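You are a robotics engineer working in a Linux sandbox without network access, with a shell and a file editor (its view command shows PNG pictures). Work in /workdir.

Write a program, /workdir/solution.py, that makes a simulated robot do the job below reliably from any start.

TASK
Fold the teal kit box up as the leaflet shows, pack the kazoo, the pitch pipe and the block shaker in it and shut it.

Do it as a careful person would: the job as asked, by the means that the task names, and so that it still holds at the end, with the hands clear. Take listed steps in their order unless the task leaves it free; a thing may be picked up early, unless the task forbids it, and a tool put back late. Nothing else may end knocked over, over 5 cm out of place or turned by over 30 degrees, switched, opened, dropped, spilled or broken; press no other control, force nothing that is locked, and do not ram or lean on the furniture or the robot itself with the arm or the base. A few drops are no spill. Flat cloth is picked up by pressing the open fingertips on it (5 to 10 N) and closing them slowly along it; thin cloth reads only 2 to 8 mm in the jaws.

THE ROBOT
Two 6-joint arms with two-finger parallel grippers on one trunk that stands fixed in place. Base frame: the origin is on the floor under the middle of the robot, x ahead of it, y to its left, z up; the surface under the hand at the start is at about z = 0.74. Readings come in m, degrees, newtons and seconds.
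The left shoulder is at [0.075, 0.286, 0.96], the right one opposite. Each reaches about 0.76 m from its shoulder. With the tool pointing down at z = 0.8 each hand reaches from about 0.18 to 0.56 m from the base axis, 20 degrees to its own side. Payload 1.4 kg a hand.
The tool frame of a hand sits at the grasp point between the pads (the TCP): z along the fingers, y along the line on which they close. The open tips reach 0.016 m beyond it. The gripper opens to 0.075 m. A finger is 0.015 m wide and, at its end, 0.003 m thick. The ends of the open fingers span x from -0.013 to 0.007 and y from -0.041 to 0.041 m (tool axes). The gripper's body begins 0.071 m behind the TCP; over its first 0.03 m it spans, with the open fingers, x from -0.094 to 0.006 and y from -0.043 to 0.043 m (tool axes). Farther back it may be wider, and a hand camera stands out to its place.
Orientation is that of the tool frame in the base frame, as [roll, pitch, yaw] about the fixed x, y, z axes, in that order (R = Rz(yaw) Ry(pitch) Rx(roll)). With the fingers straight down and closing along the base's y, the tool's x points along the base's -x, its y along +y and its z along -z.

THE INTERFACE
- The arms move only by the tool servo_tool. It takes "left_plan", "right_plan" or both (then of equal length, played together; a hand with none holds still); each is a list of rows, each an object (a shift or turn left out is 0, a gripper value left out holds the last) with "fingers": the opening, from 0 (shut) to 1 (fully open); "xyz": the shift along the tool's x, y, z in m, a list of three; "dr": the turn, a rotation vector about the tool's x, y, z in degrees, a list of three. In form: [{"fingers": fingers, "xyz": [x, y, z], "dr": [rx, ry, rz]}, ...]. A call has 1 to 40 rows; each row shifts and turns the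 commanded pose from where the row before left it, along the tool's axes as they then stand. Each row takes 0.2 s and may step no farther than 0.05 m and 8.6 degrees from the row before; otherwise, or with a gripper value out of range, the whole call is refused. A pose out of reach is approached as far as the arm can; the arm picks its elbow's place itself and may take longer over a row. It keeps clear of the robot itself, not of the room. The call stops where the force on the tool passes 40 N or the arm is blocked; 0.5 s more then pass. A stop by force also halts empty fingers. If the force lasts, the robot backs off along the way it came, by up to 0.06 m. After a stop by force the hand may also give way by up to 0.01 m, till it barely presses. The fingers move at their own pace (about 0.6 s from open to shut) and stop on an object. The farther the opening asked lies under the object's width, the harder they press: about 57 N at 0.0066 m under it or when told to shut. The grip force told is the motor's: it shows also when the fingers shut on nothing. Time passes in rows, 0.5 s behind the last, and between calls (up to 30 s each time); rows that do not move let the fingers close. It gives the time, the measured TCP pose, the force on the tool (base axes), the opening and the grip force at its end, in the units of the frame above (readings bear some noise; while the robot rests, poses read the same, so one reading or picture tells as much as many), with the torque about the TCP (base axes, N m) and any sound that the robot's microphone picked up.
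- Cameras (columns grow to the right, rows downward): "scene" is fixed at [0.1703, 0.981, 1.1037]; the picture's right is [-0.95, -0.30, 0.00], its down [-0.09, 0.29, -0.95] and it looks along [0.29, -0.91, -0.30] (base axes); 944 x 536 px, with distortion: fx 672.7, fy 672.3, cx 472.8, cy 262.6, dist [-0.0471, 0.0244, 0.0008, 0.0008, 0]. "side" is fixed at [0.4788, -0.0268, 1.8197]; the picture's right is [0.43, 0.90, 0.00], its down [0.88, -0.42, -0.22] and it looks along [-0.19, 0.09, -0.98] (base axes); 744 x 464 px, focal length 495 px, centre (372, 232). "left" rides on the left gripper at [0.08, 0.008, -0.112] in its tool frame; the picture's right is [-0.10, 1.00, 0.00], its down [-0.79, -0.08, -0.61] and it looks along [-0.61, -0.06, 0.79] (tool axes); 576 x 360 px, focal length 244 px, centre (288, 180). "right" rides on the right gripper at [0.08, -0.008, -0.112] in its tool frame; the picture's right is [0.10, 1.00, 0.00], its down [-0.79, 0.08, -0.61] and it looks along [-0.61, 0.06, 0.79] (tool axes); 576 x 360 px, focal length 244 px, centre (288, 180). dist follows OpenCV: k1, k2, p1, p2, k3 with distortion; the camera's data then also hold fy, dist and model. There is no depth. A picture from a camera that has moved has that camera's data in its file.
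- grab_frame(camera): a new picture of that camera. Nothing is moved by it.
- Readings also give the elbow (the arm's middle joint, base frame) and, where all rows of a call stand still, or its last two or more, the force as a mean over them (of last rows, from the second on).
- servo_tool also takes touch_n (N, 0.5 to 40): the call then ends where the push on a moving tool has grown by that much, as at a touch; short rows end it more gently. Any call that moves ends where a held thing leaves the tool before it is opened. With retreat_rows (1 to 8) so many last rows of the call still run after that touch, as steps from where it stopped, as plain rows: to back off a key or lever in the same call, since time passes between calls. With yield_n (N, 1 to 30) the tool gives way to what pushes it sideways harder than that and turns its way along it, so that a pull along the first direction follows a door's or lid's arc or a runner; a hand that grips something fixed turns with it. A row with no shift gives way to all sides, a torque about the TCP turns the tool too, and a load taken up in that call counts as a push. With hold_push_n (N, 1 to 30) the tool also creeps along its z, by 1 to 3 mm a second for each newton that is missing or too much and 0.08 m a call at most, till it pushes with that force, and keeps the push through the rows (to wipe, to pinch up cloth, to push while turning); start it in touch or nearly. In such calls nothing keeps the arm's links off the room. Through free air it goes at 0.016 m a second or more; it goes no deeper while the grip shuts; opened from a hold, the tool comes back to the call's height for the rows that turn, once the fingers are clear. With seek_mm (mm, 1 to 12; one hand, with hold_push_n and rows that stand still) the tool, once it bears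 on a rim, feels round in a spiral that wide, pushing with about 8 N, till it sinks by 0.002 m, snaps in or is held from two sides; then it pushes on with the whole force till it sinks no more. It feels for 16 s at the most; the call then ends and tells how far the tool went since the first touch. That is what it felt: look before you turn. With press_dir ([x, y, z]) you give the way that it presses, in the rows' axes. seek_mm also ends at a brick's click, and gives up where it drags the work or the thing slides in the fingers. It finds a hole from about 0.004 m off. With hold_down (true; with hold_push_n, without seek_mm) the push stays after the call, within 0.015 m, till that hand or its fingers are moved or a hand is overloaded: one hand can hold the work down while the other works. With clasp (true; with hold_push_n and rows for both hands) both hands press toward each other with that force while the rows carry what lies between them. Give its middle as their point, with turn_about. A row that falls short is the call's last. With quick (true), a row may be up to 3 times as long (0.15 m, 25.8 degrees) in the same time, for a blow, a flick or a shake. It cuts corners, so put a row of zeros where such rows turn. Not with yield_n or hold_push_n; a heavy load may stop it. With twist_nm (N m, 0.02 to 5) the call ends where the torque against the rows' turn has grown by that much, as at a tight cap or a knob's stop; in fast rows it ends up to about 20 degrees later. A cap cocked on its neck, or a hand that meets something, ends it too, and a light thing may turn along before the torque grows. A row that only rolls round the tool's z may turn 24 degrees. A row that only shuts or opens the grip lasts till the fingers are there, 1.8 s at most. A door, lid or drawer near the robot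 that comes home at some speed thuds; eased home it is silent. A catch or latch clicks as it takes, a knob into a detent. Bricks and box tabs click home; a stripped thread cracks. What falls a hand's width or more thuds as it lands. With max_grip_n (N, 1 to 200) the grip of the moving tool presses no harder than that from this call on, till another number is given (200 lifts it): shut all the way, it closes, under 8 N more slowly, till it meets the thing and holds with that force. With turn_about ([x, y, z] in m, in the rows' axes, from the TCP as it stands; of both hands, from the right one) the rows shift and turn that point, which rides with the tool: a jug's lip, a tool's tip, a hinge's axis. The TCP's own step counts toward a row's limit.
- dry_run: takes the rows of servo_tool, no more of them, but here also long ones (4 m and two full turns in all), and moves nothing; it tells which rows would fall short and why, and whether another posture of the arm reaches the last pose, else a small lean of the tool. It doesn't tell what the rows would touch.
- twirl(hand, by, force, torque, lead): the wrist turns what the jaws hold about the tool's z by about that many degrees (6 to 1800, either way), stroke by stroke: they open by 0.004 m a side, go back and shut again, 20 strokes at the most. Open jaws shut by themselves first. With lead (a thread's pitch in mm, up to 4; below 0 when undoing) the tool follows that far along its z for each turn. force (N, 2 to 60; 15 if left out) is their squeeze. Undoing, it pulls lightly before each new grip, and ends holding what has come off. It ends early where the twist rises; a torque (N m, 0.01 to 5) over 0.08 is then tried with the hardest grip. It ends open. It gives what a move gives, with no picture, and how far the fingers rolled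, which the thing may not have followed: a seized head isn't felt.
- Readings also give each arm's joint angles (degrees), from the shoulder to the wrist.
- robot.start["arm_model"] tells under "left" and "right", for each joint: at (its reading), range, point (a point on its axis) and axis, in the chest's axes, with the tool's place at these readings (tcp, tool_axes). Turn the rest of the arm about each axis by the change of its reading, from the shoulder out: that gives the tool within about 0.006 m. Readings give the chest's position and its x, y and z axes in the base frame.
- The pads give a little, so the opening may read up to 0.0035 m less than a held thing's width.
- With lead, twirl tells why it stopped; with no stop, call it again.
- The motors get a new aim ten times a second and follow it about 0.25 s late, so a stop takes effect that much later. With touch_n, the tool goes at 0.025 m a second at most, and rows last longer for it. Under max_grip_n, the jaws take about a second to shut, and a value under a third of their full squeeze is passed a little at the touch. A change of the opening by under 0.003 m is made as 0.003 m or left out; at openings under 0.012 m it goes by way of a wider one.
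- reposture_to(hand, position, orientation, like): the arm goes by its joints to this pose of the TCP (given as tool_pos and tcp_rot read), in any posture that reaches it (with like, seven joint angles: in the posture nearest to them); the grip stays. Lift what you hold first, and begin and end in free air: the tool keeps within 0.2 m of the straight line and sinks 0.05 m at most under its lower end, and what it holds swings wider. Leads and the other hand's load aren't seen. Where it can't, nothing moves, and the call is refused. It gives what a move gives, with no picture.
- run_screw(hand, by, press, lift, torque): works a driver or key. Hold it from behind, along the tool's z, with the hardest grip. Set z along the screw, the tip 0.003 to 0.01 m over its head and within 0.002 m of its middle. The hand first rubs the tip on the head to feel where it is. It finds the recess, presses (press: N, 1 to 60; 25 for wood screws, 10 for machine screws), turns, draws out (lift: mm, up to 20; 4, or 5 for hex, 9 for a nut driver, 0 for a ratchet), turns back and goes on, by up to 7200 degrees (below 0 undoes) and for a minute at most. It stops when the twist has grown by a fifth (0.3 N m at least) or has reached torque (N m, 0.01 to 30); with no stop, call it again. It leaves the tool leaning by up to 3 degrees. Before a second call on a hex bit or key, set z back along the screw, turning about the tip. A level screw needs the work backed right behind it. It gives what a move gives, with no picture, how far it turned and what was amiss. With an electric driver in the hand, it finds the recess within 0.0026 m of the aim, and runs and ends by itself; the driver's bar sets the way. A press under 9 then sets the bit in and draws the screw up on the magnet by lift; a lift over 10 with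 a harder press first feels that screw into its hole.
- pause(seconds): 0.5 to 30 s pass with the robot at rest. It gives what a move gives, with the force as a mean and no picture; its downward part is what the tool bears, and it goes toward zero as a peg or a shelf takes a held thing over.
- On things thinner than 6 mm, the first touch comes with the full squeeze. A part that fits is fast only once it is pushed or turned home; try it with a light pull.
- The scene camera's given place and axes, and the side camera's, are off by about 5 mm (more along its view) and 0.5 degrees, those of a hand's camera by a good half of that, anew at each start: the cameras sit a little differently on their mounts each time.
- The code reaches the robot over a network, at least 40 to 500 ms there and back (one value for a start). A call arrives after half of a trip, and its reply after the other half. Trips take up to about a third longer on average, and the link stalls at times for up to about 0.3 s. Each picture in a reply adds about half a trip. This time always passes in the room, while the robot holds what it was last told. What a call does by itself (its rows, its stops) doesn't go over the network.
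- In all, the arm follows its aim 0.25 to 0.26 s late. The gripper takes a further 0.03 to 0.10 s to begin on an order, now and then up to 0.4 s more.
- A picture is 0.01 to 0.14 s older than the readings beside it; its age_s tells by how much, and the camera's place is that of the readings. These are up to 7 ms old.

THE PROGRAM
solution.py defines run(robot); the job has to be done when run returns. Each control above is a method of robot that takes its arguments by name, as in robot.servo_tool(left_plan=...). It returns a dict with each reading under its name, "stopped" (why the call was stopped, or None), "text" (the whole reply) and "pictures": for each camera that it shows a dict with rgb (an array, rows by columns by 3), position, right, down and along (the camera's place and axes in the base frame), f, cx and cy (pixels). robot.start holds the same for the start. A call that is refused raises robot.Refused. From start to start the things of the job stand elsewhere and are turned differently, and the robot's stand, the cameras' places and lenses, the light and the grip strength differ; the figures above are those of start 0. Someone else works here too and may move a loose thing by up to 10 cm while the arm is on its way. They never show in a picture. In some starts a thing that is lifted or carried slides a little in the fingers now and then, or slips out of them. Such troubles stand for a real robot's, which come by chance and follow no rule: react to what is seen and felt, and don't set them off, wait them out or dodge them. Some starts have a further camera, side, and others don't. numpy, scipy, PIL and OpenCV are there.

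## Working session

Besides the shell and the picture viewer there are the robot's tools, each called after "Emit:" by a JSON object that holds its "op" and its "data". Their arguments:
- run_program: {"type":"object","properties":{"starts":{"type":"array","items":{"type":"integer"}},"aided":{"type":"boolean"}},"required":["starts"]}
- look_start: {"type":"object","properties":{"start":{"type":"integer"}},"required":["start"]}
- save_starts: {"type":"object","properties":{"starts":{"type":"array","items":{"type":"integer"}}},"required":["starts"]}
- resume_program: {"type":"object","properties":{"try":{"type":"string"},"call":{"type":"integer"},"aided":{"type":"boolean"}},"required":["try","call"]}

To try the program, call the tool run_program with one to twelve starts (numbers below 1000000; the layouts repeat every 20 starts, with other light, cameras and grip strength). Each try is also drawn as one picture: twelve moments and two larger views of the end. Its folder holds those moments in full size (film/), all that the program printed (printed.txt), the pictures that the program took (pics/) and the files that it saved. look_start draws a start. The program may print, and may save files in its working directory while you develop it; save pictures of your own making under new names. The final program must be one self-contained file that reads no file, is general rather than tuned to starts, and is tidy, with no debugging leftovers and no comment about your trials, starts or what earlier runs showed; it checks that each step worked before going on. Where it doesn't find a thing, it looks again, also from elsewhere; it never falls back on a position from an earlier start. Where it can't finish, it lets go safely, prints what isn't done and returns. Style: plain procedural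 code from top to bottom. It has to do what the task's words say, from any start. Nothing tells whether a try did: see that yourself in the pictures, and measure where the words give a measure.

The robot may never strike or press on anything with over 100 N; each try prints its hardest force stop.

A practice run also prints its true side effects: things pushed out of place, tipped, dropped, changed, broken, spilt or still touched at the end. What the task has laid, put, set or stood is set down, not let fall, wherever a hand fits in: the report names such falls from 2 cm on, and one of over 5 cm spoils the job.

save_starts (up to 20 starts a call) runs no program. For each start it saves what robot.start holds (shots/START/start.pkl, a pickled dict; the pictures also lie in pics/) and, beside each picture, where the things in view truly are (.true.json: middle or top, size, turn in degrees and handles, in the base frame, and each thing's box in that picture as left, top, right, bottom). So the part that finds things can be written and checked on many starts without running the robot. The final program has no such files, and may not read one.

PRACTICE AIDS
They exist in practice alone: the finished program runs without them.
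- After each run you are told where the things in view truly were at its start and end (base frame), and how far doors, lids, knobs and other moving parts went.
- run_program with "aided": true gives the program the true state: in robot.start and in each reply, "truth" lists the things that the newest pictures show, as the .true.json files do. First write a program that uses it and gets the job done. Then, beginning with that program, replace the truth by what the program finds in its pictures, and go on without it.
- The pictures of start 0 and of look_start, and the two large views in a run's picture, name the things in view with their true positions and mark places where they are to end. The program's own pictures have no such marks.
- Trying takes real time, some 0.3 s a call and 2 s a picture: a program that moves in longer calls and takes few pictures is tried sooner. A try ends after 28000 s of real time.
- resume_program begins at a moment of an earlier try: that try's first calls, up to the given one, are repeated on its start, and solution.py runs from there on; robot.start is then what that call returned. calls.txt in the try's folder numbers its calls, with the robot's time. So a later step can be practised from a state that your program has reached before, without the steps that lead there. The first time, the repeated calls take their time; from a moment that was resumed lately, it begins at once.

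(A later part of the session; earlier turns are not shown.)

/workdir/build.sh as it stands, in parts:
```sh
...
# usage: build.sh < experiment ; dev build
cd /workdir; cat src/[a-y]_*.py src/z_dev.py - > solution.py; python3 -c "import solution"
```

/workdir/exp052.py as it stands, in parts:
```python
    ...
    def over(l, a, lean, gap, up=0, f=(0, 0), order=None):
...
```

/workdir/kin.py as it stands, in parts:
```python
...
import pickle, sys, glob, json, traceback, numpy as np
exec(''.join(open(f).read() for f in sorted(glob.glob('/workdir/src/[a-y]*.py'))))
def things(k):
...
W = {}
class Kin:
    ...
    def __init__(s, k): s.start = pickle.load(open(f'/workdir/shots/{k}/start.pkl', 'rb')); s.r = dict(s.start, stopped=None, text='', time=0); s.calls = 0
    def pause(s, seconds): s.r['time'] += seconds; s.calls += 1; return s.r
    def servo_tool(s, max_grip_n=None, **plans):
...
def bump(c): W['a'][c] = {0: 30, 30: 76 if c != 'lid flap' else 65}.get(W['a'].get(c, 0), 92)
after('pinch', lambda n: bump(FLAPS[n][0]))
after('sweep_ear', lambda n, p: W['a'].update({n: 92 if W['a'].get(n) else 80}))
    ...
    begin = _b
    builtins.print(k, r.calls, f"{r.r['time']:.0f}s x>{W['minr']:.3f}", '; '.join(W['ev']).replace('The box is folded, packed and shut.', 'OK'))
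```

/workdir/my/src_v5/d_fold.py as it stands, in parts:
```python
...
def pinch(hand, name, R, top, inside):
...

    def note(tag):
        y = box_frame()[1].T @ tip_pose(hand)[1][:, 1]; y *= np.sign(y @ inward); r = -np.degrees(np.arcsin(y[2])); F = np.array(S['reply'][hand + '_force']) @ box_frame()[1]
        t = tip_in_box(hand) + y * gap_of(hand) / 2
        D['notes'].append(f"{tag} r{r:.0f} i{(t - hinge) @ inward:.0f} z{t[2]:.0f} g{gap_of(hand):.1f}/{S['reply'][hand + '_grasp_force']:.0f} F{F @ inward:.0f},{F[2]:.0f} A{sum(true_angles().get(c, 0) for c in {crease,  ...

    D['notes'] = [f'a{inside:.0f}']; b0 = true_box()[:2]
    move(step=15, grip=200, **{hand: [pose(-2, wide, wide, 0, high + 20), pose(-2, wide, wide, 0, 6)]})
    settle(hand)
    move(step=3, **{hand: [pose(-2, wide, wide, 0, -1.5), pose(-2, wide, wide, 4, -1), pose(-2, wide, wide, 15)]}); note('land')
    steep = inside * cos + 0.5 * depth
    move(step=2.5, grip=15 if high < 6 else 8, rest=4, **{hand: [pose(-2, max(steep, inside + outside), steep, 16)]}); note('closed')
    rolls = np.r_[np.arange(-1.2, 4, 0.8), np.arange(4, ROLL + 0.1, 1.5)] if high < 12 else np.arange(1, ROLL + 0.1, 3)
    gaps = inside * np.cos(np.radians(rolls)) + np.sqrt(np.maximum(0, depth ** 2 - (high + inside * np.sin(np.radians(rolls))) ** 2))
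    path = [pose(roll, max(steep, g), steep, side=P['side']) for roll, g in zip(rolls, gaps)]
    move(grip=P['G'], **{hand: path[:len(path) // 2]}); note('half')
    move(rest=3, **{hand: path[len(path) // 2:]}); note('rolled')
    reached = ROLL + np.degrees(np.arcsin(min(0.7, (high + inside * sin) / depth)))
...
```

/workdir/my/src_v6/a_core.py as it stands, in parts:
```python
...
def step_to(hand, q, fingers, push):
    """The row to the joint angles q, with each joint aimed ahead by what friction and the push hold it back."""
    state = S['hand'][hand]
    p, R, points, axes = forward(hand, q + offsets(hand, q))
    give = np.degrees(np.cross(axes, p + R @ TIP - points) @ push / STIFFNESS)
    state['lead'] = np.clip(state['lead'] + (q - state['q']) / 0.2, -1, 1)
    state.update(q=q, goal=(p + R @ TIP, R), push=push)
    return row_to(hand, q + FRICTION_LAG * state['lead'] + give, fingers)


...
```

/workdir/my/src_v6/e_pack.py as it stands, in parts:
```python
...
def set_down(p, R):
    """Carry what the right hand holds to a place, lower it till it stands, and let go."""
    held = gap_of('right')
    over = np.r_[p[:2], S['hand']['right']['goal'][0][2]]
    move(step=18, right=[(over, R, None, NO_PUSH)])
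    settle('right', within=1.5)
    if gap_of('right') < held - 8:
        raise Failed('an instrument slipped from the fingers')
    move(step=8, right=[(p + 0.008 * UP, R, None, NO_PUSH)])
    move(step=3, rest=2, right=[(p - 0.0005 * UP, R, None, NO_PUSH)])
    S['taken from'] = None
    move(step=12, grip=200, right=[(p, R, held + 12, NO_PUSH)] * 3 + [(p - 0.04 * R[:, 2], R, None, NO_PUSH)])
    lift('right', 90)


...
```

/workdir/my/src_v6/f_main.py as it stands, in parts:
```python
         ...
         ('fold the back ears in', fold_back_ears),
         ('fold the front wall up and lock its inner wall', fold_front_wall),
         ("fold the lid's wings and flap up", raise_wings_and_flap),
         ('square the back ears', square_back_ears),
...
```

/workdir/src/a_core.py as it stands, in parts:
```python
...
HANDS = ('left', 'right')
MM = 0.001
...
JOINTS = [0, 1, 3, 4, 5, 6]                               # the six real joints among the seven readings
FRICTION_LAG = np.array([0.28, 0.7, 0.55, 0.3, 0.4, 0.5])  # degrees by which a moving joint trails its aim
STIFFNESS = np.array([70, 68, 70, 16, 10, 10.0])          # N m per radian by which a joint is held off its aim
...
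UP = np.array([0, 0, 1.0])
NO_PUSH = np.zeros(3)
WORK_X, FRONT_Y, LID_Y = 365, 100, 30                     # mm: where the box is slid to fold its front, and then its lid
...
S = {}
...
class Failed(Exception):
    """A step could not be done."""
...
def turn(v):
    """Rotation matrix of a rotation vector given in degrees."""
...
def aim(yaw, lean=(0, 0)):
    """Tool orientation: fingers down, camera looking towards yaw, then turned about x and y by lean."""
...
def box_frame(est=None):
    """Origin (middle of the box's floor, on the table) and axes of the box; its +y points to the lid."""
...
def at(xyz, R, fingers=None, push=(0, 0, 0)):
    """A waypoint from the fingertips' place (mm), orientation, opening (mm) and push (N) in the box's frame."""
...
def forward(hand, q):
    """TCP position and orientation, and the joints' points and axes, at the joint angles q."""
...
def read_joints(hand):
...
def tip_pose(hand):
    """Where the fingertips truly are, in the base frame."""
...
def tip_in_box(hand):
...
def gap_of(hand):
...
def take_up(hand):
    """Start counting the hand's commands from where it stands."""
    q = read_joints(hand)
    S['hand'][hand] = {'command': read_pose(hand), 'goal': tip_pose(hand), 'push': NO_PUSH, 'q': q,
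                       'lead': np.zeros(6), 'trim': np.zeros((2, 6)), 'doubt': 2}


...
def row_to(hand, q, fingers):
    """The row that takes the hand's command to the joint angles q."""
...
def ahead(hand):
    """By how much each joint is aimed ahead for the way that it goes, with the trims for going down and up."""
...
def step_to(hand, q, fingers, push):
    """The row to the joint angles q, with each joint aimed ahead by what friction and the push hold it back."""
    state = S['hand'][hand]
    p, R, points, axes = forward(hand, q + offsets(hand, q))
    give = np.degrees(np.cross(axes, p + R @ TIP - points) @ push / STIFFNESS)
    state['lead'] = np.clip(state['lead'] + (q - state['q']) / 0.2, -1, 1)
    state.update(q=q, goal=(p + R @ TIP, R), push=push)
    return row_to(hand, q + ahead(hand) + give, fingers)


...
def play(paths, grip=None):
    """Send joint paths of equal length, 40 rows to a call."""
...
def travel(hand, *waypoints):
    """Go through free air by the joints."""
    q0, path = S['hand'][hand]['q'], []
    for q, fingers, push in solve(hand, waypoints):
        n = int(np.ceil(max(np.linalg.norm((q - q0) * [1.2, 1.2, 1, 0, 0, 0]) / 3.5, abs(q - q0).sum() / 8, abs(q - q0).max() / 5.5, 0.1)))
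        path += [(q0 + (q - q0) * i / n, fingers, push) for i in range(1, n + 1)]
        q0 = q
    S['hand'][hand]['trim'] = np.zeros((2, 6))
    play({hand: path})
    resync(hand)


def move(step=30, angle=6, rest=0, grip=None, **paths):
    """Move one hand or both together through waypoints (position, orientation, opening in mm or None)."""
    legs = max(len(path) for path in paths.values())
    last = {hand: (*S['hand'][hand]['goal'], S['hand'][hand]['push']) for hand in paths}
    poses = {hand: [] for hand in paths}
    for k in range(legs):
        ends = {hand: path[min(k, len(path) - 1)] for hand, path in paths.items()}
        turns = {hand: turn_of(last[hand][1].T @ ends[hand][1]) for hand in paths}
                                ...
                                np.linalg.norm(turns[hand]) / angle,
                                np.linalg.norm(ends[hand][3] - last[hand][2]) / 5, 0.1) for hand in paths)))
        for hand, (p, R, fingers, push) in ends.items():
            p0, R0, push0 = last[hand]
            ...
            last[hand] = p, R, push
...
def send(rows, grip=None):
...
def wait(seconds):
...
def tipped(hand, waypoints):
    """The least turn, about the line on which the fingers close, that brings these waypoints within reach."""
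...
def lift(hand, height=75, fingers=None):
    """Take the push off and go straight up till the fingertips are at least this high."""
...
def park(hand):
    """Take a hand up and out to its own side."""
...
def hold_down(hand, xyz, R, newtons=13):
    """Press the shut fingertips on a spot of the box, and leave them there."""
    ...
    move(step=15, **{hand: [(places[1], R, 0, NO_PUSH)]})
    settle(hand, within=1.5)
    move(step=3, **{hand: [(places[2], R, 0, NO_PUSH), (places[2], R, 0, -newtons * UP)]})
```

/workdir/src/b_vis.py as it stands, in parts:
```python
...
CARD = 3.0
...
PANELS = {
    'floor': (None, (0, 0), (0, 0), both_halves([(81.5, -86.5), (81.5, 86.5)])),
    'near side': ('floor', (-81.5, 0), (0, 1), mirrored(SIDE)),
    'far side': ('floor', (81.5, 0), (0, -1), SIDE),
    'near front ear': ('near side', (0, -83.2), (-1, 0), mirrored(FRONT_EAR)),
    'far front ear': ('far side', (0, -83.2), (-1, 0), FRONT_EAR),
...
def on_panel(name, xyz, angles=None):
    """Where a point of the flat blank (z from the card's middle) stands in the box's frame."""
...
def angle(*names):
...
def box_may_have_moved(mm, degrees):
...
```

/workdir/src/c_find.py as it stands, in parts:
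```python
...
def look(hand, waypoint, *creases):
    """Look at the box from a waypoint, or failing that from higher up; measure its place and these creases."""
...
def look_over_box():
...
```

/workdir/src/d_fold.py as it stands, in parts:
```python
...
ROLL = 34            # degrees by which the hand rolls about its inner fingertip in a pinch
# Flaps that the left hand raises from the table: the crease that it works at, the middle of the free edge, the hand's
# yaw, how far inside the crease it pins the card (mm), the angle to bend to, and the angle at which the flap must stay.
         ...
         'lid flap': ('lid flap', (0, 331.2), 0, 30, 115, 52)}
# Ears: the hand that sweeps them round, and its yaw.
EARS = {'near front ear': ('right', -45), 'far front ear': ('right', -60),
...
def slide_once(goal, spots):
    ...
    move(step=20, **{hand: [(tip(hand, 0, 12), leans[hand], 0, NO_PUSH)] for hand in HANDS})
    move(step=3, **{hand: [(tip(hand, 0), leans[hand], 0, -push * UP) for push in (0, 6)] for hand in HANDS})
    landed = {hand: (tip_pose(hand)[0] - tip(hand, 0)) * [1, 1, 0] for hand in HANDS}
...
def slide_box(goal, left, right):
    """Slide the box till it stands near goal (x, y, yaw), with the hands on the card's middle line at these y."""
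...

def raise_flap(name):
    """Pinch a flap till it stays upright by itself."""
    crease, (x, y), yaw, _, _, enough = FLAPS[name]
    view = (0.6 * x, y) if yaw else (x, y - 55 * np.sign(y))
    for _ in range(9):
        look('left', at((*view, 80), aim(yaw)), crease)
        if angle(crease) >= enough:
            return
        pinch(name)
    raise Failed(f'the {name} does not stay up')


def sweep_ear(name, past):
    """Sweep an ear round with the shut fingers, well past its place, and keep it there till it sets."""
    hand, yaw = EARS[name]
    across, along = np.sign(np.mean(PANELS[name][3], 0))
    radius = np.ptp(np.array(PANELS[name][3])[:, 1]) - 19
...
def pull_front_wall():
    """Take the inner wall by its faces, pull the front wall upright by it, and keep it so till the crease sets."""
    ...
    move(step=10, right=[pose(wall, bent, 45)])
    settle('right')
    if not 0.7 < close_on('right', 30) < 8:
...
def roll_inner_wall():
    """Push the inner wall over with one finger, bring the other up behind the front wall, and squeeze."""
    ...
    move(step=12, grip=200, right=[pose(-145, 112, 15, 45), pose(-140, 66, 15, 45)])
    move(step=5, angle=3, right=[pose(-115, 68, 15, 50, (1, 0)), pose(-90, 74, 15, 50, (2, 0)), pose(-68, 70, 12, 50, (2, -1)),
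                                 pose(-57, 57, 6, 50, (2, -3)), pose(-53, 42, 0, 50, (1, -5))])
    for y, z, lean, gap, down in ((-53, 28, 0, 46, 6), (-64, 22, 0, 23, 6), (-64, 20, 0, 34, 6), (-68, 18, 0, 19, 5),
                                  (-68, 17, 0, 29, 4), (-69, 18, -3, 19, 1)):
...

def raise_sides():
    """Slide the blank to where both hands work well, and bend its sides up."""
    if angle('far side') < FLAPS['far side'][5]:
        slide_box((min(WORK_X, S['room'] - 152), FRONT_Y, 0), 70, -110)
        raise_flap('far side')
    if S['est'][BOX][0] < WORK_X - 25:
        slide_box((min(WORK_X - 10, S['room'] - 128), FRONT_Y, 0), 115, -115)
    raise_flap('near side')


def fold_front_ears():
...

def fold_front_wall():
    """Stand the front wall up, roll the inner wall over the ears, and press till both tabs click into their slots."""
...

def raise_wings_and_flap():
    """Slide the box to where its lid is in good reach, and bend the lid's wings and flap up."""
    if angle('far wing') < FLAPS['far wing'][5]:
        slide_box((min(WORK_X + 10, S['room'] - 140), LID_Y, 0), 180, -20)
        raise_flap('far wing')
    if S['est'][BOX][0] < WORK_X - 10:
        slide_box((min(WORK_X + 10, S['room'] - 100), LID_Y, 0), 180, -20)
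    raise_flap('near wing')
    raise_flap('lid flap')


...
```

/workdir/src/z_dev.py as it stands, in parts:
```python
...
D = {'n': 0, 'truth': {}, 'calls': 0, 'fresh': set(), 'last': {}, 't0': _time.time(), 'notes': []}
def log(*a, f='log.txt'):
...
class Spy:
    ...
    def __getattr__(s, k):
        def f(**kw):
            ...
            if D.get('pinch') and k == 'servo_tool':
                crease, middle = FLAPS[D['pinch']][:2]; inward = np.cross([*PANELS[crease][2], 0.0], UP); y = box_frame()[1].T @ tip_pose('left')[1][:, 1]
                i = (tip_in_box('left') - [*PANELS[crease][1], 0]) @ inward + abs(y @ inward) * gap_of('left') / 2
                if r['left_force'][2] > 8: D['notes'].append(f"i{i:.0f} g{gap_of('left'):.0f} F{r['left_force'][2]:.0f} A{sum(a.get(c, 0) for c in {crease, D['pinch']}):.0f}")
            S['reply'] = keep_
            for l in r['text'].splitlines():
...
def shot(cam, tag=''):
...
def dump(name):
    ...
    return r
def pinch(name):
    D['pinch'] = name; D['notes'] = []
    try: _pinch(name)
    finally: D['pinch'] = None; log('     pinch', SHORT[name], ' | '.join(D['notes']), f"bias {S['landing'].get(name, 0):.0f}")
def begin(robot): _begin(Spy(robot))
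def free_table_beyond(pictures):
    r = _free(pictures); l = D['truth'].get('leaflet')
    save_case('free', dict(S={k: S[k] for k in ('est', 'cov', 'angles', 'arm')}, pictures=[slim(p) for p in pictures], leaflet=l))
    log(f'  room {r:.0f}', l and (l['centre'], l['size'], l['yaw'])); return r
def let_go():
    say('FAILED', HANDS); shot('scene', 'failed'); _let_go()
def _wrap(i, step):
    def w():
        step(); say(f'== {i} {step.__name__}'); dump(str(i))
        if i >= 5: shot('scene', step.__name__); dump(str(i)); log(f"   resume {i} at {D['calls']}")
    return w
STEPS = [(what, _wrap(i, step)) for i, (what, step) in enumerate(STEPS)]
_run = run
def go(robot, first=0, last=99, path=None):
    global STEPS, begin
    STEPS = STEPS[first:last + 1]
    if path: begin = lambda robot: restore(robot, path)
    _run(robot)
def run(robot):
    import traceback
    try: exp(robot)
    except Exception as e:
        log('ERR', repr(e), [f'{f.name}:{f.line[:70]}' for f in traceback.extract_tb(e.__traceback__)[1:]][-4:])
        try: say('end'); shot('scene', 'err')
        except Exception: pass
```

Emit:
{"op": "run_program", "data": {"starts": [6,13,1]}}

```text
start 6: the program ran to its end; ended at 25 s after 18 calls; force stops 0; side effects: none; picture: runs/057_start6/film.png
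truly, at the start (base frame, m): teal kit box middle [0.482, 0.163, 0.741], turned 24.0 degrees; kazoo middle [0.415, -0.081, 0.753], turned -4.0 degrees; teal kit box inside top [0.482, 0.164, 0.743], turned 24.0 degrees; pitch pipe middle [0.545, -0.192, 0.749], turned -105.0 degrees; block shaker middle [0.706, -0.077, 0.755], turned 180.0 degrees; teal kit box left side middle [0.387, 0.12, 0.741], turned to 0.0 degrees (shut 90.0, open 0.0); teal kit box left back ear middle [0.343, 0.219, 0.741], turned to 0.0 degrees (shut 90.0, open 0.0); teal kit box left front ear middle [0.433, 0.018, 0.741], turned to -0.0 degrees (shut 90.0, open 0.0); teal kit box back wall middle [0.437, 0.262, 0.741], turned to -0.0 degrees (shut 90.0, open 0.0); teal kit box front wall middle [0.527, 0.063, 0.741], turned to -0.0 degrees (shut 90.0, open 0.0); teal kit box left lid wing middle [0.307, 0.321, 0.741], turned to 0.0 degrees (shut 90.0, open 0.0); teal kit box wall top middle [0.538, 0.04, 0.741], turned to -0.0 degrees (shut 90.0, open 0.0); teal kit box inner wall middle [0.548, 0.016, 0.741], turned to 0.0 degrees (shut 90.0, open 0.0); teal kit box lid middle [0.394, 0.357, 0.741], turned to 0.0 degrees (shut 90.0, open 0.0); teal kit box right side middle [0.577, 0.206, 0.741], turned to 0.0 degrees (shut 90.0, open 0.0); teal kit box right back ear middle [0.532, 0.305, 0.741], turned to 0.0 degrees (shut 90.0, open 0.0)
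truly, at the end (base frame, m): teal kit box middle [0.482, 0.163, 0.741], turned 24.0 degrees; kazoo middle [0.415, -0.081, 0.753], turned -4.0 degrees; teal kit box inside top [0.482, 0.164, 0.743], turned 24.0 degrees; pitch pipe middle [0.545, -0.192, 0.749], turned -105.0 degrees; block shaker middle [0.706, -0.077, 0.755], turned 180.0 degrees; teal kit box front wall middle [0.527, 0.063, 0.741], turned to -0.0 degrees (shut 90.0, open 0.0); teal kit box left side middle [0.387, 0.12, 0.741], turned to 0.0 degrees (shut 90.0, open 0.0); teal kit box wall top middle [0.538, 0.04, 0.741], turned to -0.0 degrees (shut 90.0, open 0.0); teal kit box left front ear middle [0.433, 0.018, 0.741], turned to -0.0 degrees (shut 90.0, open 0.0); teal kit box inner wall middle [0.548, 0.016, 0.741], turned to 0.0 degrees (shut 90.0, open 0.0); teal kit box right side middle [0.577, 0.206, 0.741], turned to 0.0 degrees (shut 90.0, open 0.0); teal kit box right front ear middle [0.623, 0.104, 0.741], turned to -0.0 degrees (shut 90.0, open 0.0); teal kit box back wall middle [0.437, 0.262, 0.741], turned to -0.0 degrees (shut 90.0, open 0.0); teal kit box left back ear middle [0.343, 0.219, 0.741], turned to 0.0 degrees (shut 90.0, open 0.0); teal kit box right back ear middle [0.532, 0.305, 0.741], turned to 0.0 degrees (shut 90.0, open 0.0); teal kit box lid middle [0.394, 0.357, 0.741], turned to 0.0 degrees (shut 90.0, open 0.0)
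truly, parts that move: teal kit box left side turns from 90 (shut) to 0 (open) degrees: 0 at the start, 0 to 0 on the way, 0 at the end; teal kit box left back ear turns from 90 (shut) to 0 (open) degrees: 0 at the start, 0 to 0 on the way, 0 at the end; teal kit box left front ear turns from 90 (shut) to 0 (open) degrees: -0 at the start, -0 to -0 on the way, -0 at the end; teal kit box back wall turns from 90 (shut) to 0 (open) degrees: -0 at the start, -0 to -0 on the way, -0 at the end; teal kit box front wall turns from 90 (shut) to 0 (open) degrees: -0 at the start, -0 to -0 on the way, -0 at the end; teal kit box left lid wing turns from 90 (shut) to 0 (open) degrees: 0 at the start, 0 to 0 on the way, 0 at the end; teal kit box wall top turns from 90 (shut) to 0 (open) degrees: -0 at the start, -0 to -0 on the way, -0 at the end; teal kit box inner wall turns from 90 (shut) to 0 (open) degrees: 0 at the start, 0 to 0 on the way, 0 at the end

start 13: the program ran to its end; ended at 29 s after 18 calls; force stops 0; side effects: none; picture: runs/057_start13/film.png
truly, at the start (base frame, m): teal kit box middle [0.365, 0.103, 0.741], turned -3.0 degrees; kazoo middle [0.323, -0.196, 0.753], turned 91.0 degrees; teal kit box inside top [0.365, 0.104, 0.743], turned -3.0 degrees; pitch pipe middle [0.555, -0.205, 0.749], turned 166.0 degrees; block shaker middle [0.412, -0.341, 0.755], turned -123.0 degrees; teal kit box left side middle [0.261, 0.108, 0.741], turned to 0.0 degrees (shut 90.0, open 0.0); teal kit box front wall middle [0.359, -0.007, 0.741], turned to -0.0 degrees (shut 90.0, open 0.0); teal kit box left front ear middle [0.255, -0.003, 0.741], turned to -0.0 degrees (shut 90.0, open 0.0); teal kit box wall top middle [0.357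, -0.032, 0.741], turned to -0.0 degrees (shut 90.0, open 0.0); teal kit box inner wall middle [0.356, -0.058, 0.741], turned to 0.0 degrees (shut 90.0, open 0.0); teal kit box back wall middle [0.371, 0.212, 0.741], turned to -0.0 degrees (shut 90.0, open 0.0); teal kit box right side middle [0.469, 0.097, 0.741], turned to 0.0 degrees (shut 90.0, open 0.0); teal kit box left back ear middle [0.267, 0.217, 0.741], turned to 0.0 degrees (shut 90.0, open 0.0); teal kit box right front ear middle [0.462, -0.015, 0.741], turned to -0.0 degrees (shut 90.0, open 0.0); teal kit box right back ear middle [0.475, 0.205, 0.741], turned to 0.0 degrees (shut 90.0, open 0.0); leaflet middle [0.61, 0.089, 0.873], turned -91.0 degrees
truly, at the end (base frame, m): teal kit box middle [0.365, 0.103, 0.741], turned -3.0 degrees; kazoo middle [0.323, -0.196, 0.753], turned 91.0 degrees; teal kit box inside top [0.365, 0.104, 0.743], turned -3.0 degrees; pitch pipe middle [0.555, -0.205, 0.749], turned 166.0 degrees; block shaker middle [0.412, -0.341, 0.755], turned -123.0 degrees; teal kit box right side middle [0.469, 0.097, 0.741], turned to 0.0 degrees (shut 90.0, open 0.0); leaflet middle [0.61, 0.089, 0.873], turned -91.0 degrees; teal kit box right back ear middle [0.475, 0.205, 0.741], turned to 0.0 degrees (shut 90.0, open 0.0); teal kit box right front ear middle [0.462, -0.015, 0.741], turned to -0.0 degrees (shut 90.0, open 0.0); teal kit box back wall middle [0.371, 0.212, 0.741], turned to -0.0 degrees (shut 90.0, open 0.0); teal kit box front wall middle [0.359, -0.007, 0.741], turned to -0.0 degrees (shut 90.0, open 0.0); teal kit box wall top middle [0.357, -0.032, 0.741], turned to -0.0 degrees (shut 90.0, open 0.0); teal kit box inner wall middle [0.356, -0.058, 0.741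], turned to 0.0 degrees (shut 90.0, open 0.0); teal kit box left side middle [0.261, 0.108, 0.741], turned to 0.0 degrees (shut 90.0, open 0.0); teal kit box right lid wing middle [0.471, 0.313, 0.741], turned to 0.0 degrees (shut 90.0, open 0.0); teal kit box left back ear middle [0.267, 0.217, 0.741], turned to 0.0 degrees (shut 90.0, open 0.0)
truly, parts that move: teal kit box left side turns from 90 (shut) to 0 (open) degrees: 0 at the start, 0 to 0 on the way, 0 at the end; teal kit box front wall turns from 90 (shut) to 0 (open) degrees: -0 at the start, -0 to -0 on the way, -0 at the end; teal kit box left front ear turns from 90 (shut) to 0 (open) degrees: -0 at the start, -0 to -0 on the way, -0 at the end; teal kit box wall top turns from 90 (shut) to 0 (open) degrees: -0 at the start, -0 to -0 on the way, -0 at the end; teal kit box inner wall turns from 90 (shut) to 0 (open) degrees: 0 at the start, 0 to 0 on the way, 0 at the end; teal kit box back wall turns from 90 (shut) to 0 (open) degrees: -0 at the start, -0 to -0 on the way, -0 at the end; teal kit box right side turns from 90 (shut) to 0 (open) degrees: 0 at the start, 0 to 0 on the way, 0 at the end; teal kit box left back ear turns from 90 (shut) to 0 (open) degrees: 0 at the start, 0 to 0 on the way, 0 at the end

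start 1: the program ran to its end; ended at 29 s after 18 calls; force stops 0; side effects: none; picture: runs/057_start1/film.png
truly, at the start (base frame, m): teal kit box middle [0.292, -0.078, 0.741], turned 6.0 degrees; kazoo middle [0.223, -0.314, 0.753], turned -73.0 degrees; teal kit box inside top [0.291, -0.076, 0.743], turned 6.0 degrees; pitch pipe middle [0.32, -0.317, 0.749], turned 89.0 degrees; block shaker middle [0.429, -0.406, 0.755], turned 8.0 degrees; teal kit box back wall middle [0.28, 0.031, 0.741], turned to -0.0 degrees (shut 90.0, open 0.0); teal kit box left back ear middle [0.177, 0.02, 0.741], turned to 0.0 degrees (shut 90.0, open 0.0); teal kit box inner wall middle [0.308, -0.237, 0.741], turned to 0.0 degrees (shut 90.0, open 0.0); teal kit box right back ear middle [0.384, 0.041, 0.741], turned to 0.0 degrees (shut 90.0, open 0.0); teal kit box left side middle [0.188, -0.088, 0.741], turned to 0.0 degrees (shut 90.0, open 0.0); teal kit box wall top middle [0.306, -0.212, 0.741], turned to -0.0 degrees (shut 90.0, open 0.0); teal kit box lid middle [0.269, 0.135, 0.741], turned to 0.0 degrees (shut 90.0, open 0.0); teal kit box right side middle [0.395, -0.067, 0.741], turned to 0.0 degrees (shut 90.0, open 0.0); teal kit box front wall middle [0.303, -0.186, 0.741], turned to -0.0 degrees (shut 90.0, open 0.0); teal kit box left lid wing middle [0.175, 0.128, 0.741], turned to 0.0 degrees (shut 90.0, open 0.0); teal kit box left front ear middle [0.2, -0.2, 0.741], turned to -0.0 degrees (shut 90.0, open 0.0)
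truly, at the end (base frame, m): teal kit box middle [0.292, -0.078, 0.741], turned 6.0 degrees; kazoo middle [0.223, -0.314, 0.753], turned -73.0 degrees; teal kit box inside top [0.291, -0.076, 0.743], turned 6.0 degrees; pitch pipe middle [0.32, -0.317, 0.749], turned 89.0 degrees; block shaker middle [0.429, -0.406, 0.755], turned 8.0 degrees; teal kit box right back ear middle [0.384, 0.041, 0.741], turned to 0.0 degrees (shut 90.0, open 0.0); leaflet middle [0.579, -0.008, 0.873], turned -86.0 degrees; teal kit box right lid wing middle [0.363, 0.147, 0.741], turned to 0.0 degrees (shut 90.0, open 0.0); teal kit box right side middle [0.395, -0.067, 0.741], turned to 0.0 degrees (shut 90.0, open 0.0); teal kit box back wall middle [0.28, 0.031, 0.741], turned to -0.0 degrees (shut 90.0, open 0.0); teal kit box lid middle [0.269, 0.135, 0.741], turned to 0.0 degrees (shut 90.0, open 0.0); teal kit box lid flap middle [0.259, 0.233, 0.741], turned to 0.0 degrees (shut 90.0, open 0.0); teal kit box right front ear middle [0.407, -0.178, 0.741], turned to -0.0 degrees (shut 90.0, open 0.0); teal kit box left lid wing middle [0.175, 0.128, 0.741], turned to 0.0 degrees (shut 90.0, open 0.0); teal kit box left back ear middle [0.177, 0.02, 0.741], turned to 0.0 degrees (shut 90.0, open 0.0); yellow patch lead middle [0.295, -0.607, 0.743]
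truly, parts that move: teal kit box back wall turns from 90 (shut) to 0 (open) degrees: -0 at the start, -0 to -0 on the way, -0 at the end; teal kit box left back ear turns from 90 (shut) to 0 (open) degrees: 0 at the start, 0 to 0 on the way, 0 at the end; teal kit box inner wall turns from 90 (shut) to 0 (open) degrees: 0 at the start, 0 to 0 on the way, 0 at the end; teal kit box right back ear turns from 90 (shut) to 0 (open) degrees: 0 at the start, 0 to 0 on the way, 0 at the end; teal kit box left side turns from 90 (shut) to 0 (open) degrees: 0 at the start, 0 to 0 on the way, 0 at the end; teal kit box wall top turns from 90 (shut) to 0 (open) degrees: -0 at the start, -0 to -0 on the way, -0 at the end; teal kit box lid turns from 90 (shut) to 0 (open) degrees: 0 at the start, 0 to 0 on the way, 0 at the end; teal kit box right side turns from 90 (shut) to 0 (open) degrees: 0 at the start, 0 to 0 on the way, 0 at the end
```

```bash
cd /workdir; for s in 6 13 1; do cat runs/057_start$s/log.txt | tr -s ' '; echo; done
```

```text
 2.00 n4 [2.05 1.09 2.35 1.01 1.36 2.14] [-0.05 0.91 -0.35 0.99 0.64 -0.14]
 2.15 n3 [2.19 1.3 2.43 1.26 1.6 2.32] [-0.04 0.85 -0.28 0.89 0.55 -0.17]
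 2.30 n3 [2.34 1.33 2.96 1.29 1.92 2.41] [-0.04 0.97 -0.66 1.01 0.38 -0.11]
 2.45 n3 [2.32 1.7 2.95 1.56 1.97 2.43] [ 0.13 0.75 -0.5 0.89 0.48 0.02]
 2.60 n3 [2.45 1.99 2.89 1.97 2.01 2.51] [ 0.15 0.61 -0.29 0.63 0.59 0.09]
 2.00 n3 [2.23 2.1 2.27 2.01 1.85 2.44] [-0.23 -0.1 -0.27 -0.01 0.15 -0.44]
 1.60 n3 [1.87 1.98 2.21 1.5 1.61 2.04] [-0.27 -0.38 -0.61 0.1 -0.01 -0.44]
 1.40 n3 [1.88 2.02 1.78 1.45 1.67 2.02] [-0.48 -0.62 -0.38 -0.05 -0.27 -0.62]
 1.20 n3 [1.62 2.03 1.68 1.15 1.46 1.83] [-0.42 -0.83 -0.48 0.05 -0.26 -0.63]
 1.00 n3 [1.46 1.95 1.68 0.92 1.19 1.76] [-0.46 -0.95 -0.68 0.08 -0.19 -0.76]
 0.80 n3 [1.11 1.68 1.28 0.61 1.03 1.06] [-0.31 -0.88 -0.48 0.19 -0.23 -0.26]
-2.00 n2 [-1.46 -0.91 -1.32 -1.96 -1.5 -1.26] [-0.54 -1.09 -0.68 -0.04 -0.5 -0.74]
ERR Failed('a move was cut short (row 1 steps farther than a row can; nothing moved)') ['exp:to(d, n)', 'to:send({h: [row_to(h, q0 + cur[0] + (d - cur[0]) * s, None) for s in np.', "send:raise Failed(f'a move was cut short ({trouble})')"]
[32 25s real 17] end | | box [nan nan nan]

 2.00 n4 [1.82 1.13 2.06 1.12 1.34 2.1 ] [ 0.18 0.87 -0.06 0.88 0.66 -0.1 ]
 2.15 n3 [1.87 2.07 1.84 2.13 1.38 2.14] [0.28 0.08 0.31 0.02 0.77 0.01]
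 2.30 n3 [1.95 1.98 1.95 1.97 1.35 2.22] [0.35 0.32 0.35 0.33 0.95 0.08]
 2.45 n3 [2.11 2.15 2.07 2.13 1.63 2.41] [0.34 0.3 0.38 0.32 0.82 0.04]
 2.60 n3 [2.35 2.21 2.23 2.09 1.86 2.67] [ 0.25 0.39 0.37 0.51 0.74 -0.07]
 2.00 n3 [1.98 2.24 2.06 2.11 1.7 2.59] [ 0.02 -0.24 -0.06 -0.11 0.3 -0.59]
 1.60 n3 [1.95 2.17 1.35 1.77 1.52 2.18] [-0.35 -0.57 0.25 -0.17 0.08 -0.58]
 1.40 n3 [1.75 2.22 1.34 1.66 1.45 1.98] [-0.35 -0.82 0.06 -0.26 -0.05 -0.58]
 1.20 n3 [1.47 2.18 1.26 0.9 1.22 1.75] [-0.27 -0.98 -0.06 0.3 -0.02 -0.55]
 1.00 n3 [1.28 2.14 1.25 0.77 0.97 1.65] [-0.28 -1.14 -0.25 0.23 0.03 -0.65]
 0.80 n3 [1.12 1.88 1.11 0.62 0.87 1.47] [-0.32 -1.08 -0.31 0.18 -0.07 -0.67]
-2.00 n2 [-1.86 -0.58 -2. -1.45 -1.86 -1.65] [-0.14 -1.42 0. -0.55 -0.14 -0.35]
ERR Failed('a move was cut short (row 1 steps farther than a row can; nothing moved)') ['exp:to(d, n)', 'to:send({h: [row_to(h, q0 + cur[0] + (d - cur[0]) * s, None) for s in np.', "send:raise Failed(f'a move was cut short ({trouble})')"]
[32 28s real 19] end | | box [nan nan nan]

 2.00 n4 [1.89 1.36 1.79 1.82 1.63 1.82] [0.11 0.64 0.21 0.18 0.37 0.18]
 2.15 n3 [1.93 1.39 2.08 1.83 1.77 1.77] [0.22 0.76 0.07 0.32 0.38 0.38]
 2.30 n3 [1.98 1.56 2.21 1.94 1.86 1.75] [0.32 0.74 0.09 0.36 0.44 0.55]
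 2.45 n3 [2.25 1.93 2.25 2.24 1.98 1.97] [0.2 0.52 0.2 0.21 0.47 0.48]
 2.60 n3 [2.53 2.12 2.4 2.53 2.47 2.63] [ 0.07 0.48 0.2 0.07 0.13 -0.03]
 2.00 n3 [2.29 2.16 2.39 1.85 2.46 2.23] [-0.29 -0.16 -0.39 0.15 -0.46 -0.23]
 1.60 n3 [1.81 2.05 2.45 1.45 2.18 1.91] [-0.21 -0.45 -0.85 0.15 -0.58 -0.31]
 1.40 n3 [1.62 2.08 1.49 1.54 2.02 1.76] [-0.22 -0.68 -0.09 -0.14 -0.62 -0.36]
 1.20 n3 [1.42 2.14 1.31 1.12 1.8 1.33] [-0.22 -0.94 -0.11 0.08 -0.6 -0.13]
 1.00 n3 [1.34 2.11 1.29 1.15 1.58 1.24] [-0.34 -1.11 -0.29 -0.15 -0.58 -0.24]
 0.80 n3 [0.98 1.9 0.9 0.84 1.33 1.04] [-0.18 -1.1 -0.1 -0.04 -0.53 -0.24]
-2.00 n2 [-1.71 -0.98 -1.38 -1.63 -1.43 -1.82] [-0.29 -1.02 -0.62 -0.37 -0.57 -0.18]
ERR Failed('a move was cut short (row 1 steps farther than a row can; nothing moved)') ['exp:to(d, n)', 'to:send({h: [row_to(h, q0 + cur[0] + (d - cur[0]) * s, None) for s in np.', "send:raise Failed(f'a move was cut short ({trouble})')"]
[32 28s real 20] end | | box [nan nan nan]
```

```bash
cd /workdir
cat > ed.py <<'E'
A, B, C, F, P, M, Z = ['/workdir/src/' + x for x in ('a_core.py', 'b_vis.py', 'c_find.py', 'd_fold.py', 'e_pack.py', 'f_main.py', 'z_dev.py')]
def sub(f, a, b, n=1):
    s = open(f).read(); assert s.count(a) >= 1, (f, a); assert n == 0 or s.count(a) == 1, (f, a, s.count(a)); open(f, 'w').write(s.replace(a, b))
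def put(f, name, text):
    """replace a top-level def"""
    import re
    s = open(f).read(); m = re.search(r'^def ' + name + r'\(.*?(?=^\S|\Z)', s[:], re.S | re.M)
    i = s.index('def ' + name + '(') if s.startswith('def ' + name + '(') else s.index('\ndef ' + name + '(') + 1
    m = re.search(r'\n\n\n(?=\S)', s[i:]); j = i + m.start() + 3 if m else len(s)
    open(f, 'w').write(s[:i] + (text.strip('\n') + ('\n\n\n' if m else '\n') if text.strip() else '') + s[j:])
E
python3 - <<'E'
exec(open('/workdir/ed.py').read())
sub(A, "np.array([0.28, 0.7, 0.55, 0.3, 0.4, 0.5])  #", "np.array([0.25, 0.8, 0.35, 0.25, 0.4, 0.35])  #")
sub(A, "'lead': np.zeros(6), 'trim': np.zeros((2, 6)), 'doubt': 2}", "'lead': np.zeros(6), 'travels': 0}")
put(A, 'ahead', '')
sub(A, "q + ahead(hand) + give", "q + FRICTION_LAG * state['lead'] + give")
put(A, 'resync', '''
def resync(hand, gain):
    """In free air, take this share of the joints' error for an error in where the command lies; tell it as joint angles."""
    state = S['hand'][hand]
    aimed = state['q'] + FRICTION_LAG * state['lead'] + gain * (read_joints(hand) - state['q'])
    state['command'] = forward(hand, aimed)[:2]
    return aimed
''')
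sub(A, """    S['hand'][hand]['trim'] = np.zeros((2, 6))
    play({hand: path})
    resync(hand)
""", """    play({hand: path})
    S['hand'][hand]['travels'] += 1
    resync(hand, max(0.2, 1 / S['hand'][hand]['travels']))
""")
put(A, 'settle', '''
def settle(hand):
    """In free air, trim the command till the fingertips stand as near their goal as the sticking joints allow."""
    state = S['hand'][hand]
    for _ in range(3):
        if np.linalg.norm(tip_pose(hand)[0] - state['goal'][0]) < 2.5 * MM:
            break
        error, aimed = state['q'] - read_joints(hand), resync(hand, 0.6)
        state['lead'] = np.where(abs(error) > 0.35, np.sign(error), state['lead'])
        change = state['q'] + FRICTION_LAG * state['lead'] - aimed
        send({hand: [row_to(hand, aimed + share * change, None) for share in (0.3, 0.6, 0.85, 1)]})
''')
sub(A, "np.linalg.norm(ends[hand][3] - last[hand][2]) / 5, 0.1)", "np.linalg.norm(ends[hand][3] - last[hand][2]) / 3, 0.1)")
sub(A, """    settle(hand, within=1.5)
    move(step=3, **{hand: [(places[2], R, 0, NO_PUSH), (places[2], R, 0, -newtons * UP)]})""",
"""    settle(hand)
    move(step=3, **{hand: [(places[2], R, 0, -push * UP) for push in (0, 1.5, 3, 3, 4.5, newtons)]})""")
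sub(P, "settle('right', within=1.5)", "settle('right')")
sub(F, "for push in (0, 6)] for hand in HANDS})", "for push in (0, 1.5, 3, 3, 6)] for hand in HANDS})")
s = open(F).read()
i, j = s.index('# Flaps that'), s.index('# Ears: the hand')
s = s[:i] + '''# Flaps that are raised from the table: the hand, its yaw, the crease that it works at, the middle of the free edge,
# how far inside the crease it pins the card (mm), the angle to bend to, and the angle at which the flap must stay.
FLAPS = {'far side': ('left', -90, 'far side', (126.6, 0), 30, 133, 72),
         'near side': ('left', -90, 'near side', (-126.6, 0), 30, 133, 72),
         'inner wall': ('right', 0, 'wall top', (-15, -180.8), 30, 135, 68),
         'far wing': ('left', -90, 'far wing', (113.5, 226), 34, 158, 86),
         'near wing': ('left', -90, 'near wing', (-113.5, 226), 34, 158, 86),
         'lid flap': ('left', 0, 'lid flap', (0, 331.2), 30, 115, 52)}
''' + s[j:]
open(F, 'w').write(s)
put(F, 'pinch', '''
def pinch(name):
    """One stroke that pins a panel with one fingertip and bends its flap up with the other.

    The outer pad takes the flap's edge and the hand rolls about the inner fingertip. Each stroke leaves the flap
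    steeper; once its edge slides up the pad, closing the fingers lays it over. The card sets while it is held.
    """
    hand, yaw, crease, middle, inside, top, _ = FLAPS[name]
    axis = np.array([*PANELS[crease][2], 0.0])
    inward = np.cross(axis, UP)
    depth = (np.array([*PANELS[crease][1], 0]) - [*middle, 0]) @ inward
    hinge = np.array([*middle, 2.0]) + depth * inward
    edge = on_panel(name, (*middle, 0))
    outside, high = max(0, (hinge - edge) @ inward), edge[2]
    inside = min(inside if high > 6 else 26, 67 - outside)
    wide = min(75, inside + outside + 9 + high / 5)
    cos = np.cos(np.radians(ROLL))
    R = aim(yaw) @ tipped(hand, [at(hinge + (inside - wide / 2) * inward + z * UP, aim(yaw)) for z in (0, 70)])

    def pose(roll, gap, order, push=20, z=0, side=0):
        Q = turn(axis * roll)
        pin = hinge + (inside + S['landing'].get(name, 0)) * inward + (z + 7 * abs(R[2, 0])) * UP
        return at(pin - Q @ inward * gap / 2, Q @ R, order, side * inward - push * UP)

    def go(*poses, **how):
        move(**how, **{hand: poses})

    def pinned():
        closing = box_frame()[1].T @ tip_pose(hand)[1][:, 1]
        return (tip_in_box(hand) - hinge) @ inward + abs(closing @ inward) * gap_of(hand) / 2

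    def gap_at(degrees):
        if degrees < 90 + ROLL:
            return (pinned() - 2.5) * cos + depth * np.cos(np.radians(degrees - ROLL))
        slope = np.radians(176 - degrees)
        return ((pinned() - 2.5) * np.sin(slope) - CARD / 2 * np.cos(slope)) / np.sin(slope + np.radians(ROLL))

    go(pose(-2, wide, wide, 0, high + 20), pose(-2, wide, wide, 0, 7), step=15, grip=200)
    for again in (True, False):
        settle(hand)
        go(*(pose(-2, wide, wide, push, -1) for push in (0, 1.5, 3, 4.5)), pose(-2, wide, wide, 15), step=3)
        miss = inside - pinned()
        if not again or abs(miss) < 3.5:
            break
        lifted = [pose(-2, wide, wide, 0), pose(-2, wide, wide, 0, 7)]
        S['landing'][name] = np.clip(S['landing'].get(name, 0) + 0.7 * miss, -7, 7)
        go(*lifted, pose(-2, wide, wide, 0, 7), step=3)
    steep = inside * cos + 0.5 * depth
    go(pose(-2, max(steep, inside + outside), steep, 16), step=2.5, grip=15 if high < 6 else 8, rest=4)
    rolls = np.r_[np.arange(-1.2, 4, 0.8), np.arange(4, ROLL + 0.1, 1.5)] if high < 12 else np.arange(1, ROLL + 0.1, 3)
    gaps = inside * np.cos(np.radians(rolls)) + np.sqrt(np.maximum(0, depth ** 2 - (high + inside * np.sin(np.radians(rolls))) ** 2))
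    poses = [pose(roll, max(steep, gap), steep, side=2) for roll, gap in zip(rolls, gaps)]
    firm = 11 if high < 6 else 0
    if firm:
        go(*poses[:firm])
    go(*poses[firm:], grip=8, rest=3)
    if gap_of(hand) < steep + 2 and high > 10:
        upright = gap_at(min(top, 115))
        go(pose(ROLL, upright, upright, side=2), step=1, rest=4)
        if gap_of(hand) < upright + 3 and top > 115 and pinned() > inside - 7:
            go(pose(ROLL, gap_at(top), None, side=2), step=2)
            send({hand: [{'fingers': gap_at(top) / 75}] + [{}] * 6}, 13)
        wait(6)
    wait(7)
    go(*(pose(ROLL, gap, gap, 12) for gap in np.linspace(gap_of(hand), wide, 6)[1:]),
       pose(ROLL, wide, wide, 0), pose(ROLL, wide, wide, 0, 15), pose(0, wide, wide, 0, 70), step=8, grip=200)
    box_may_have_moved(4, 1)
''')
put(F, 'raise_flap', '''
def raise_flap(name):
    """Pinch a flap till it stays upright by itself; the other hand has to hold the box."""
    hand, yaw, crease, (x, y), _, _, enough = FLAPS[name]
    view = (0.6 * x, y) if yaw else (x, y - 55 * np.sign(y))
    for _ in range(10):
        look(hand, at((*view, 80), aim(yaw)), crease)
        if angle(crease) >= enough:
            return
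        pinch(name)
    raise Failed(f'the {name} does not stay up')


def stands(name):
    return angle(FLAPS[name][2]) >= FLAPS[name][-1]
''')
put(F, 'raise_sides', '''
def raise_sides():
    """Slide the blank to where both hands work well, and bend its sides up."""
    for name, x in (('far side', min(WORK_X, S['room'] - 152)), ('near side', min(WORK_X, S['room'] - 128))):
        if not stands(name):
            slide_box((x, FRONT_Y, 0), 115, -115)
            hold_down('right', (0, -140, 2), aim(0, (30, 0)))
            raise_flap(name)
            park('right')
''')
put(F, 'fold_front_wall', '''
def raise_front_wall():
    """Bend the inner wall up as a handle, and pull the front wall up by it."""
    if angle('front wall') < 35:
        look_over_box()
        hold_down('left', (0, 110, 2), aim(-10, (-25, 0)))
        raise_flap('inner wall')
        lift('left')
        hold_floor()
        pull_front_wall()
        S['angles'].update({'front wall': 45, 'wall top': 25, 'inner wall': 20})


def hold_floor():
    hold_down('left', (-10, 25, 2), aim(0, (-35, 0)))


def lock_front_wall():
    """Roll the inner wall over the ears, and press till both tabs click into their slots."""
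    if S['hand']['left']['push'][2] > -5:
        hold_floor()
    roll_inner_wall()
    park('left')
    for x in (-5, -45, 45):
        hold_down('right', (x, -81, 46), aim(80), 15)
        wait(0.5)
        lift('right', 90)
        if S['clicks'] >= 2:
            S['angles'].update({'front wall': 89.5, 'wall top': 81.5, 'inner wall': 97.5, 'near side': 89, 'far side': 89,
                                'near front ear': 90, 'far front ear': 90})
            park('right')
            return
    raise Failed("the inner wall's tabs do not click into their slots")
''')
put(F, 'raise_wings_and_flap', '''
def raise_wings_and_flap():
    """Slide the box to where its lid is in good reach, and bend the lid's wings and flap up."""
    for name, margin in (('far wing', 140), ('near wing', 100), ('lid flap', 100)):
        if not stands(name):
            slide_box((min(WORK_X + 10, S['room'] - margin), LID_Y, 0), 180, -20)
            hold_down('right', (0, -20, 3), aim(0, (30, 0)))
            raise_flap(name)
            park('right')
''')
sub(F, """    move(step=5, angle=3, right=[pose(-115, 68, 15, 50, (1, 0)), pose(-90, 74, 15, 50, (2, 0)), pose(-68, 70, 12, 50, (2, -1)),
                                 pose(-57, 57, 6, 50, (2, -3)), pose(-53, 42, 0, 50, (1, -5))])
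    for y, z, lean, gap, down in ((-53, 28, 0, 46, 6), (""", """    move(step=5, angle=3, right=[pose(-115, 68, 15, 50, (1, 0)), pose(-93, 71, 15, 50, (1, 0)), pose(-78, 66, 12, 50, (1, -1)),
                                 pose(-68, 57, 6, 50, (0, -3)), pose(-65, 46, 0, 50, (0, -5))])
    for y, z, lean, gap, down in ((-62, 28, 0, 46, 6), (""")
sub(M, """         ('fold the front wall up and lock its inner wall', fold_front_wall),
""", """         ('fold the front wall up', raise_front_wall),
         ('lock the inner wall', lock_front_wall),
""")
sub(Z, "crease, middle = FLAPS[D['pinch']][:2];", "ph, _, crease = FLAPS[D['pinch']][:3];")
s = open(Z).read()
i, j = s.index("                ph, _, crease"), s.index("            S['reply'] = keep_")
s = s[:i] + s[i:j].replace("'left'", "ph").replace("r['left_force']", "r[ph + '_force']") + s[j:]
s = s.replace("if i >= 5: shot('scene', step.__name__); dump(str(i)); log(f\"   resume {i} at {D['calls']}\")", "if i >= 5: shot('scene', step.__name__); dump(str(i))\n        log(f\"   resume {i} at {D['calls']}\")")
open(Z, 'w').write(s)
s = open('/workdir/kin.py').read()
s = s.replace("    def pause(s,", "    def dry_run(s, **k): W['dry'] = W.get('dry', 0) + 1; return {'text': ''}\n    def pause(s,").replace("FLAPS[n][0]", "FLAPS[n][2]").replace("x>{W['minr']:.3f}", "x>{W['minr']:.3f} dry{W.get('dry', 0)}")
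open('/workdir/kin.py', 'w').write(s)
E
echo 'def exp(robot): go(robot)' | ./build.sh; python3 kin.py 45 3 13 6 2>&1 | tail -8
```

```text
3 158 615s x>0.240 dry48 slide[329. 100.]; slide[353. 100.]; Trying to fold the front wall up: the right hand cannot reach [0.338, -0.04, 0.759].; Trying to fold the front wall up: the right hand cannot reach [0.338, -0.04, 0.759].; Trying to fold the front wall up: the right hand cannot reach [0.338, -0.04, 0.759].; Not done: fold the front wall up; lock the inner wall; fold the lid's wings and flap up; square the back ears; fold the back wall up; pack the instruments; shut the lid.
13 140 554s x>0.246 dry23 Trying to fold the front wall up: the right hand cannot reach [0.343, -0.037, 0.758].; Trying to fold the front wall up: the right hand cannot reach [0.343, -0.037, 0.758].; Trying to fold the front wall up: the right hand cannot reach [0.343, -0.037, 0.758].; Not done: fold the front wall up; lock the inner wall; fold the lid's wings and flap up; square the back ears; fold the back wall up; pack the instruments; shut the lid.
6 159 616s x>0.253 dry21 aside kazo[ 400. -260.   11.]; slide[365. 100.]; Trying to fold the front wall up: the right hand cannot reach [0.35, -0.04, 0.759].; Trying to fold the front wall up: the right hand cannot reach [0.35, -0.04, 0.759].; Trying to fold the front wall up: the right hand cannot reach [0.35, -0.04, 0.759].; Not done: fold the front wall up; lock the inner wall; fold the lid's wings and flap up; square the back ears; fold the back wall up; pack the instruments; shut the lid.
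```

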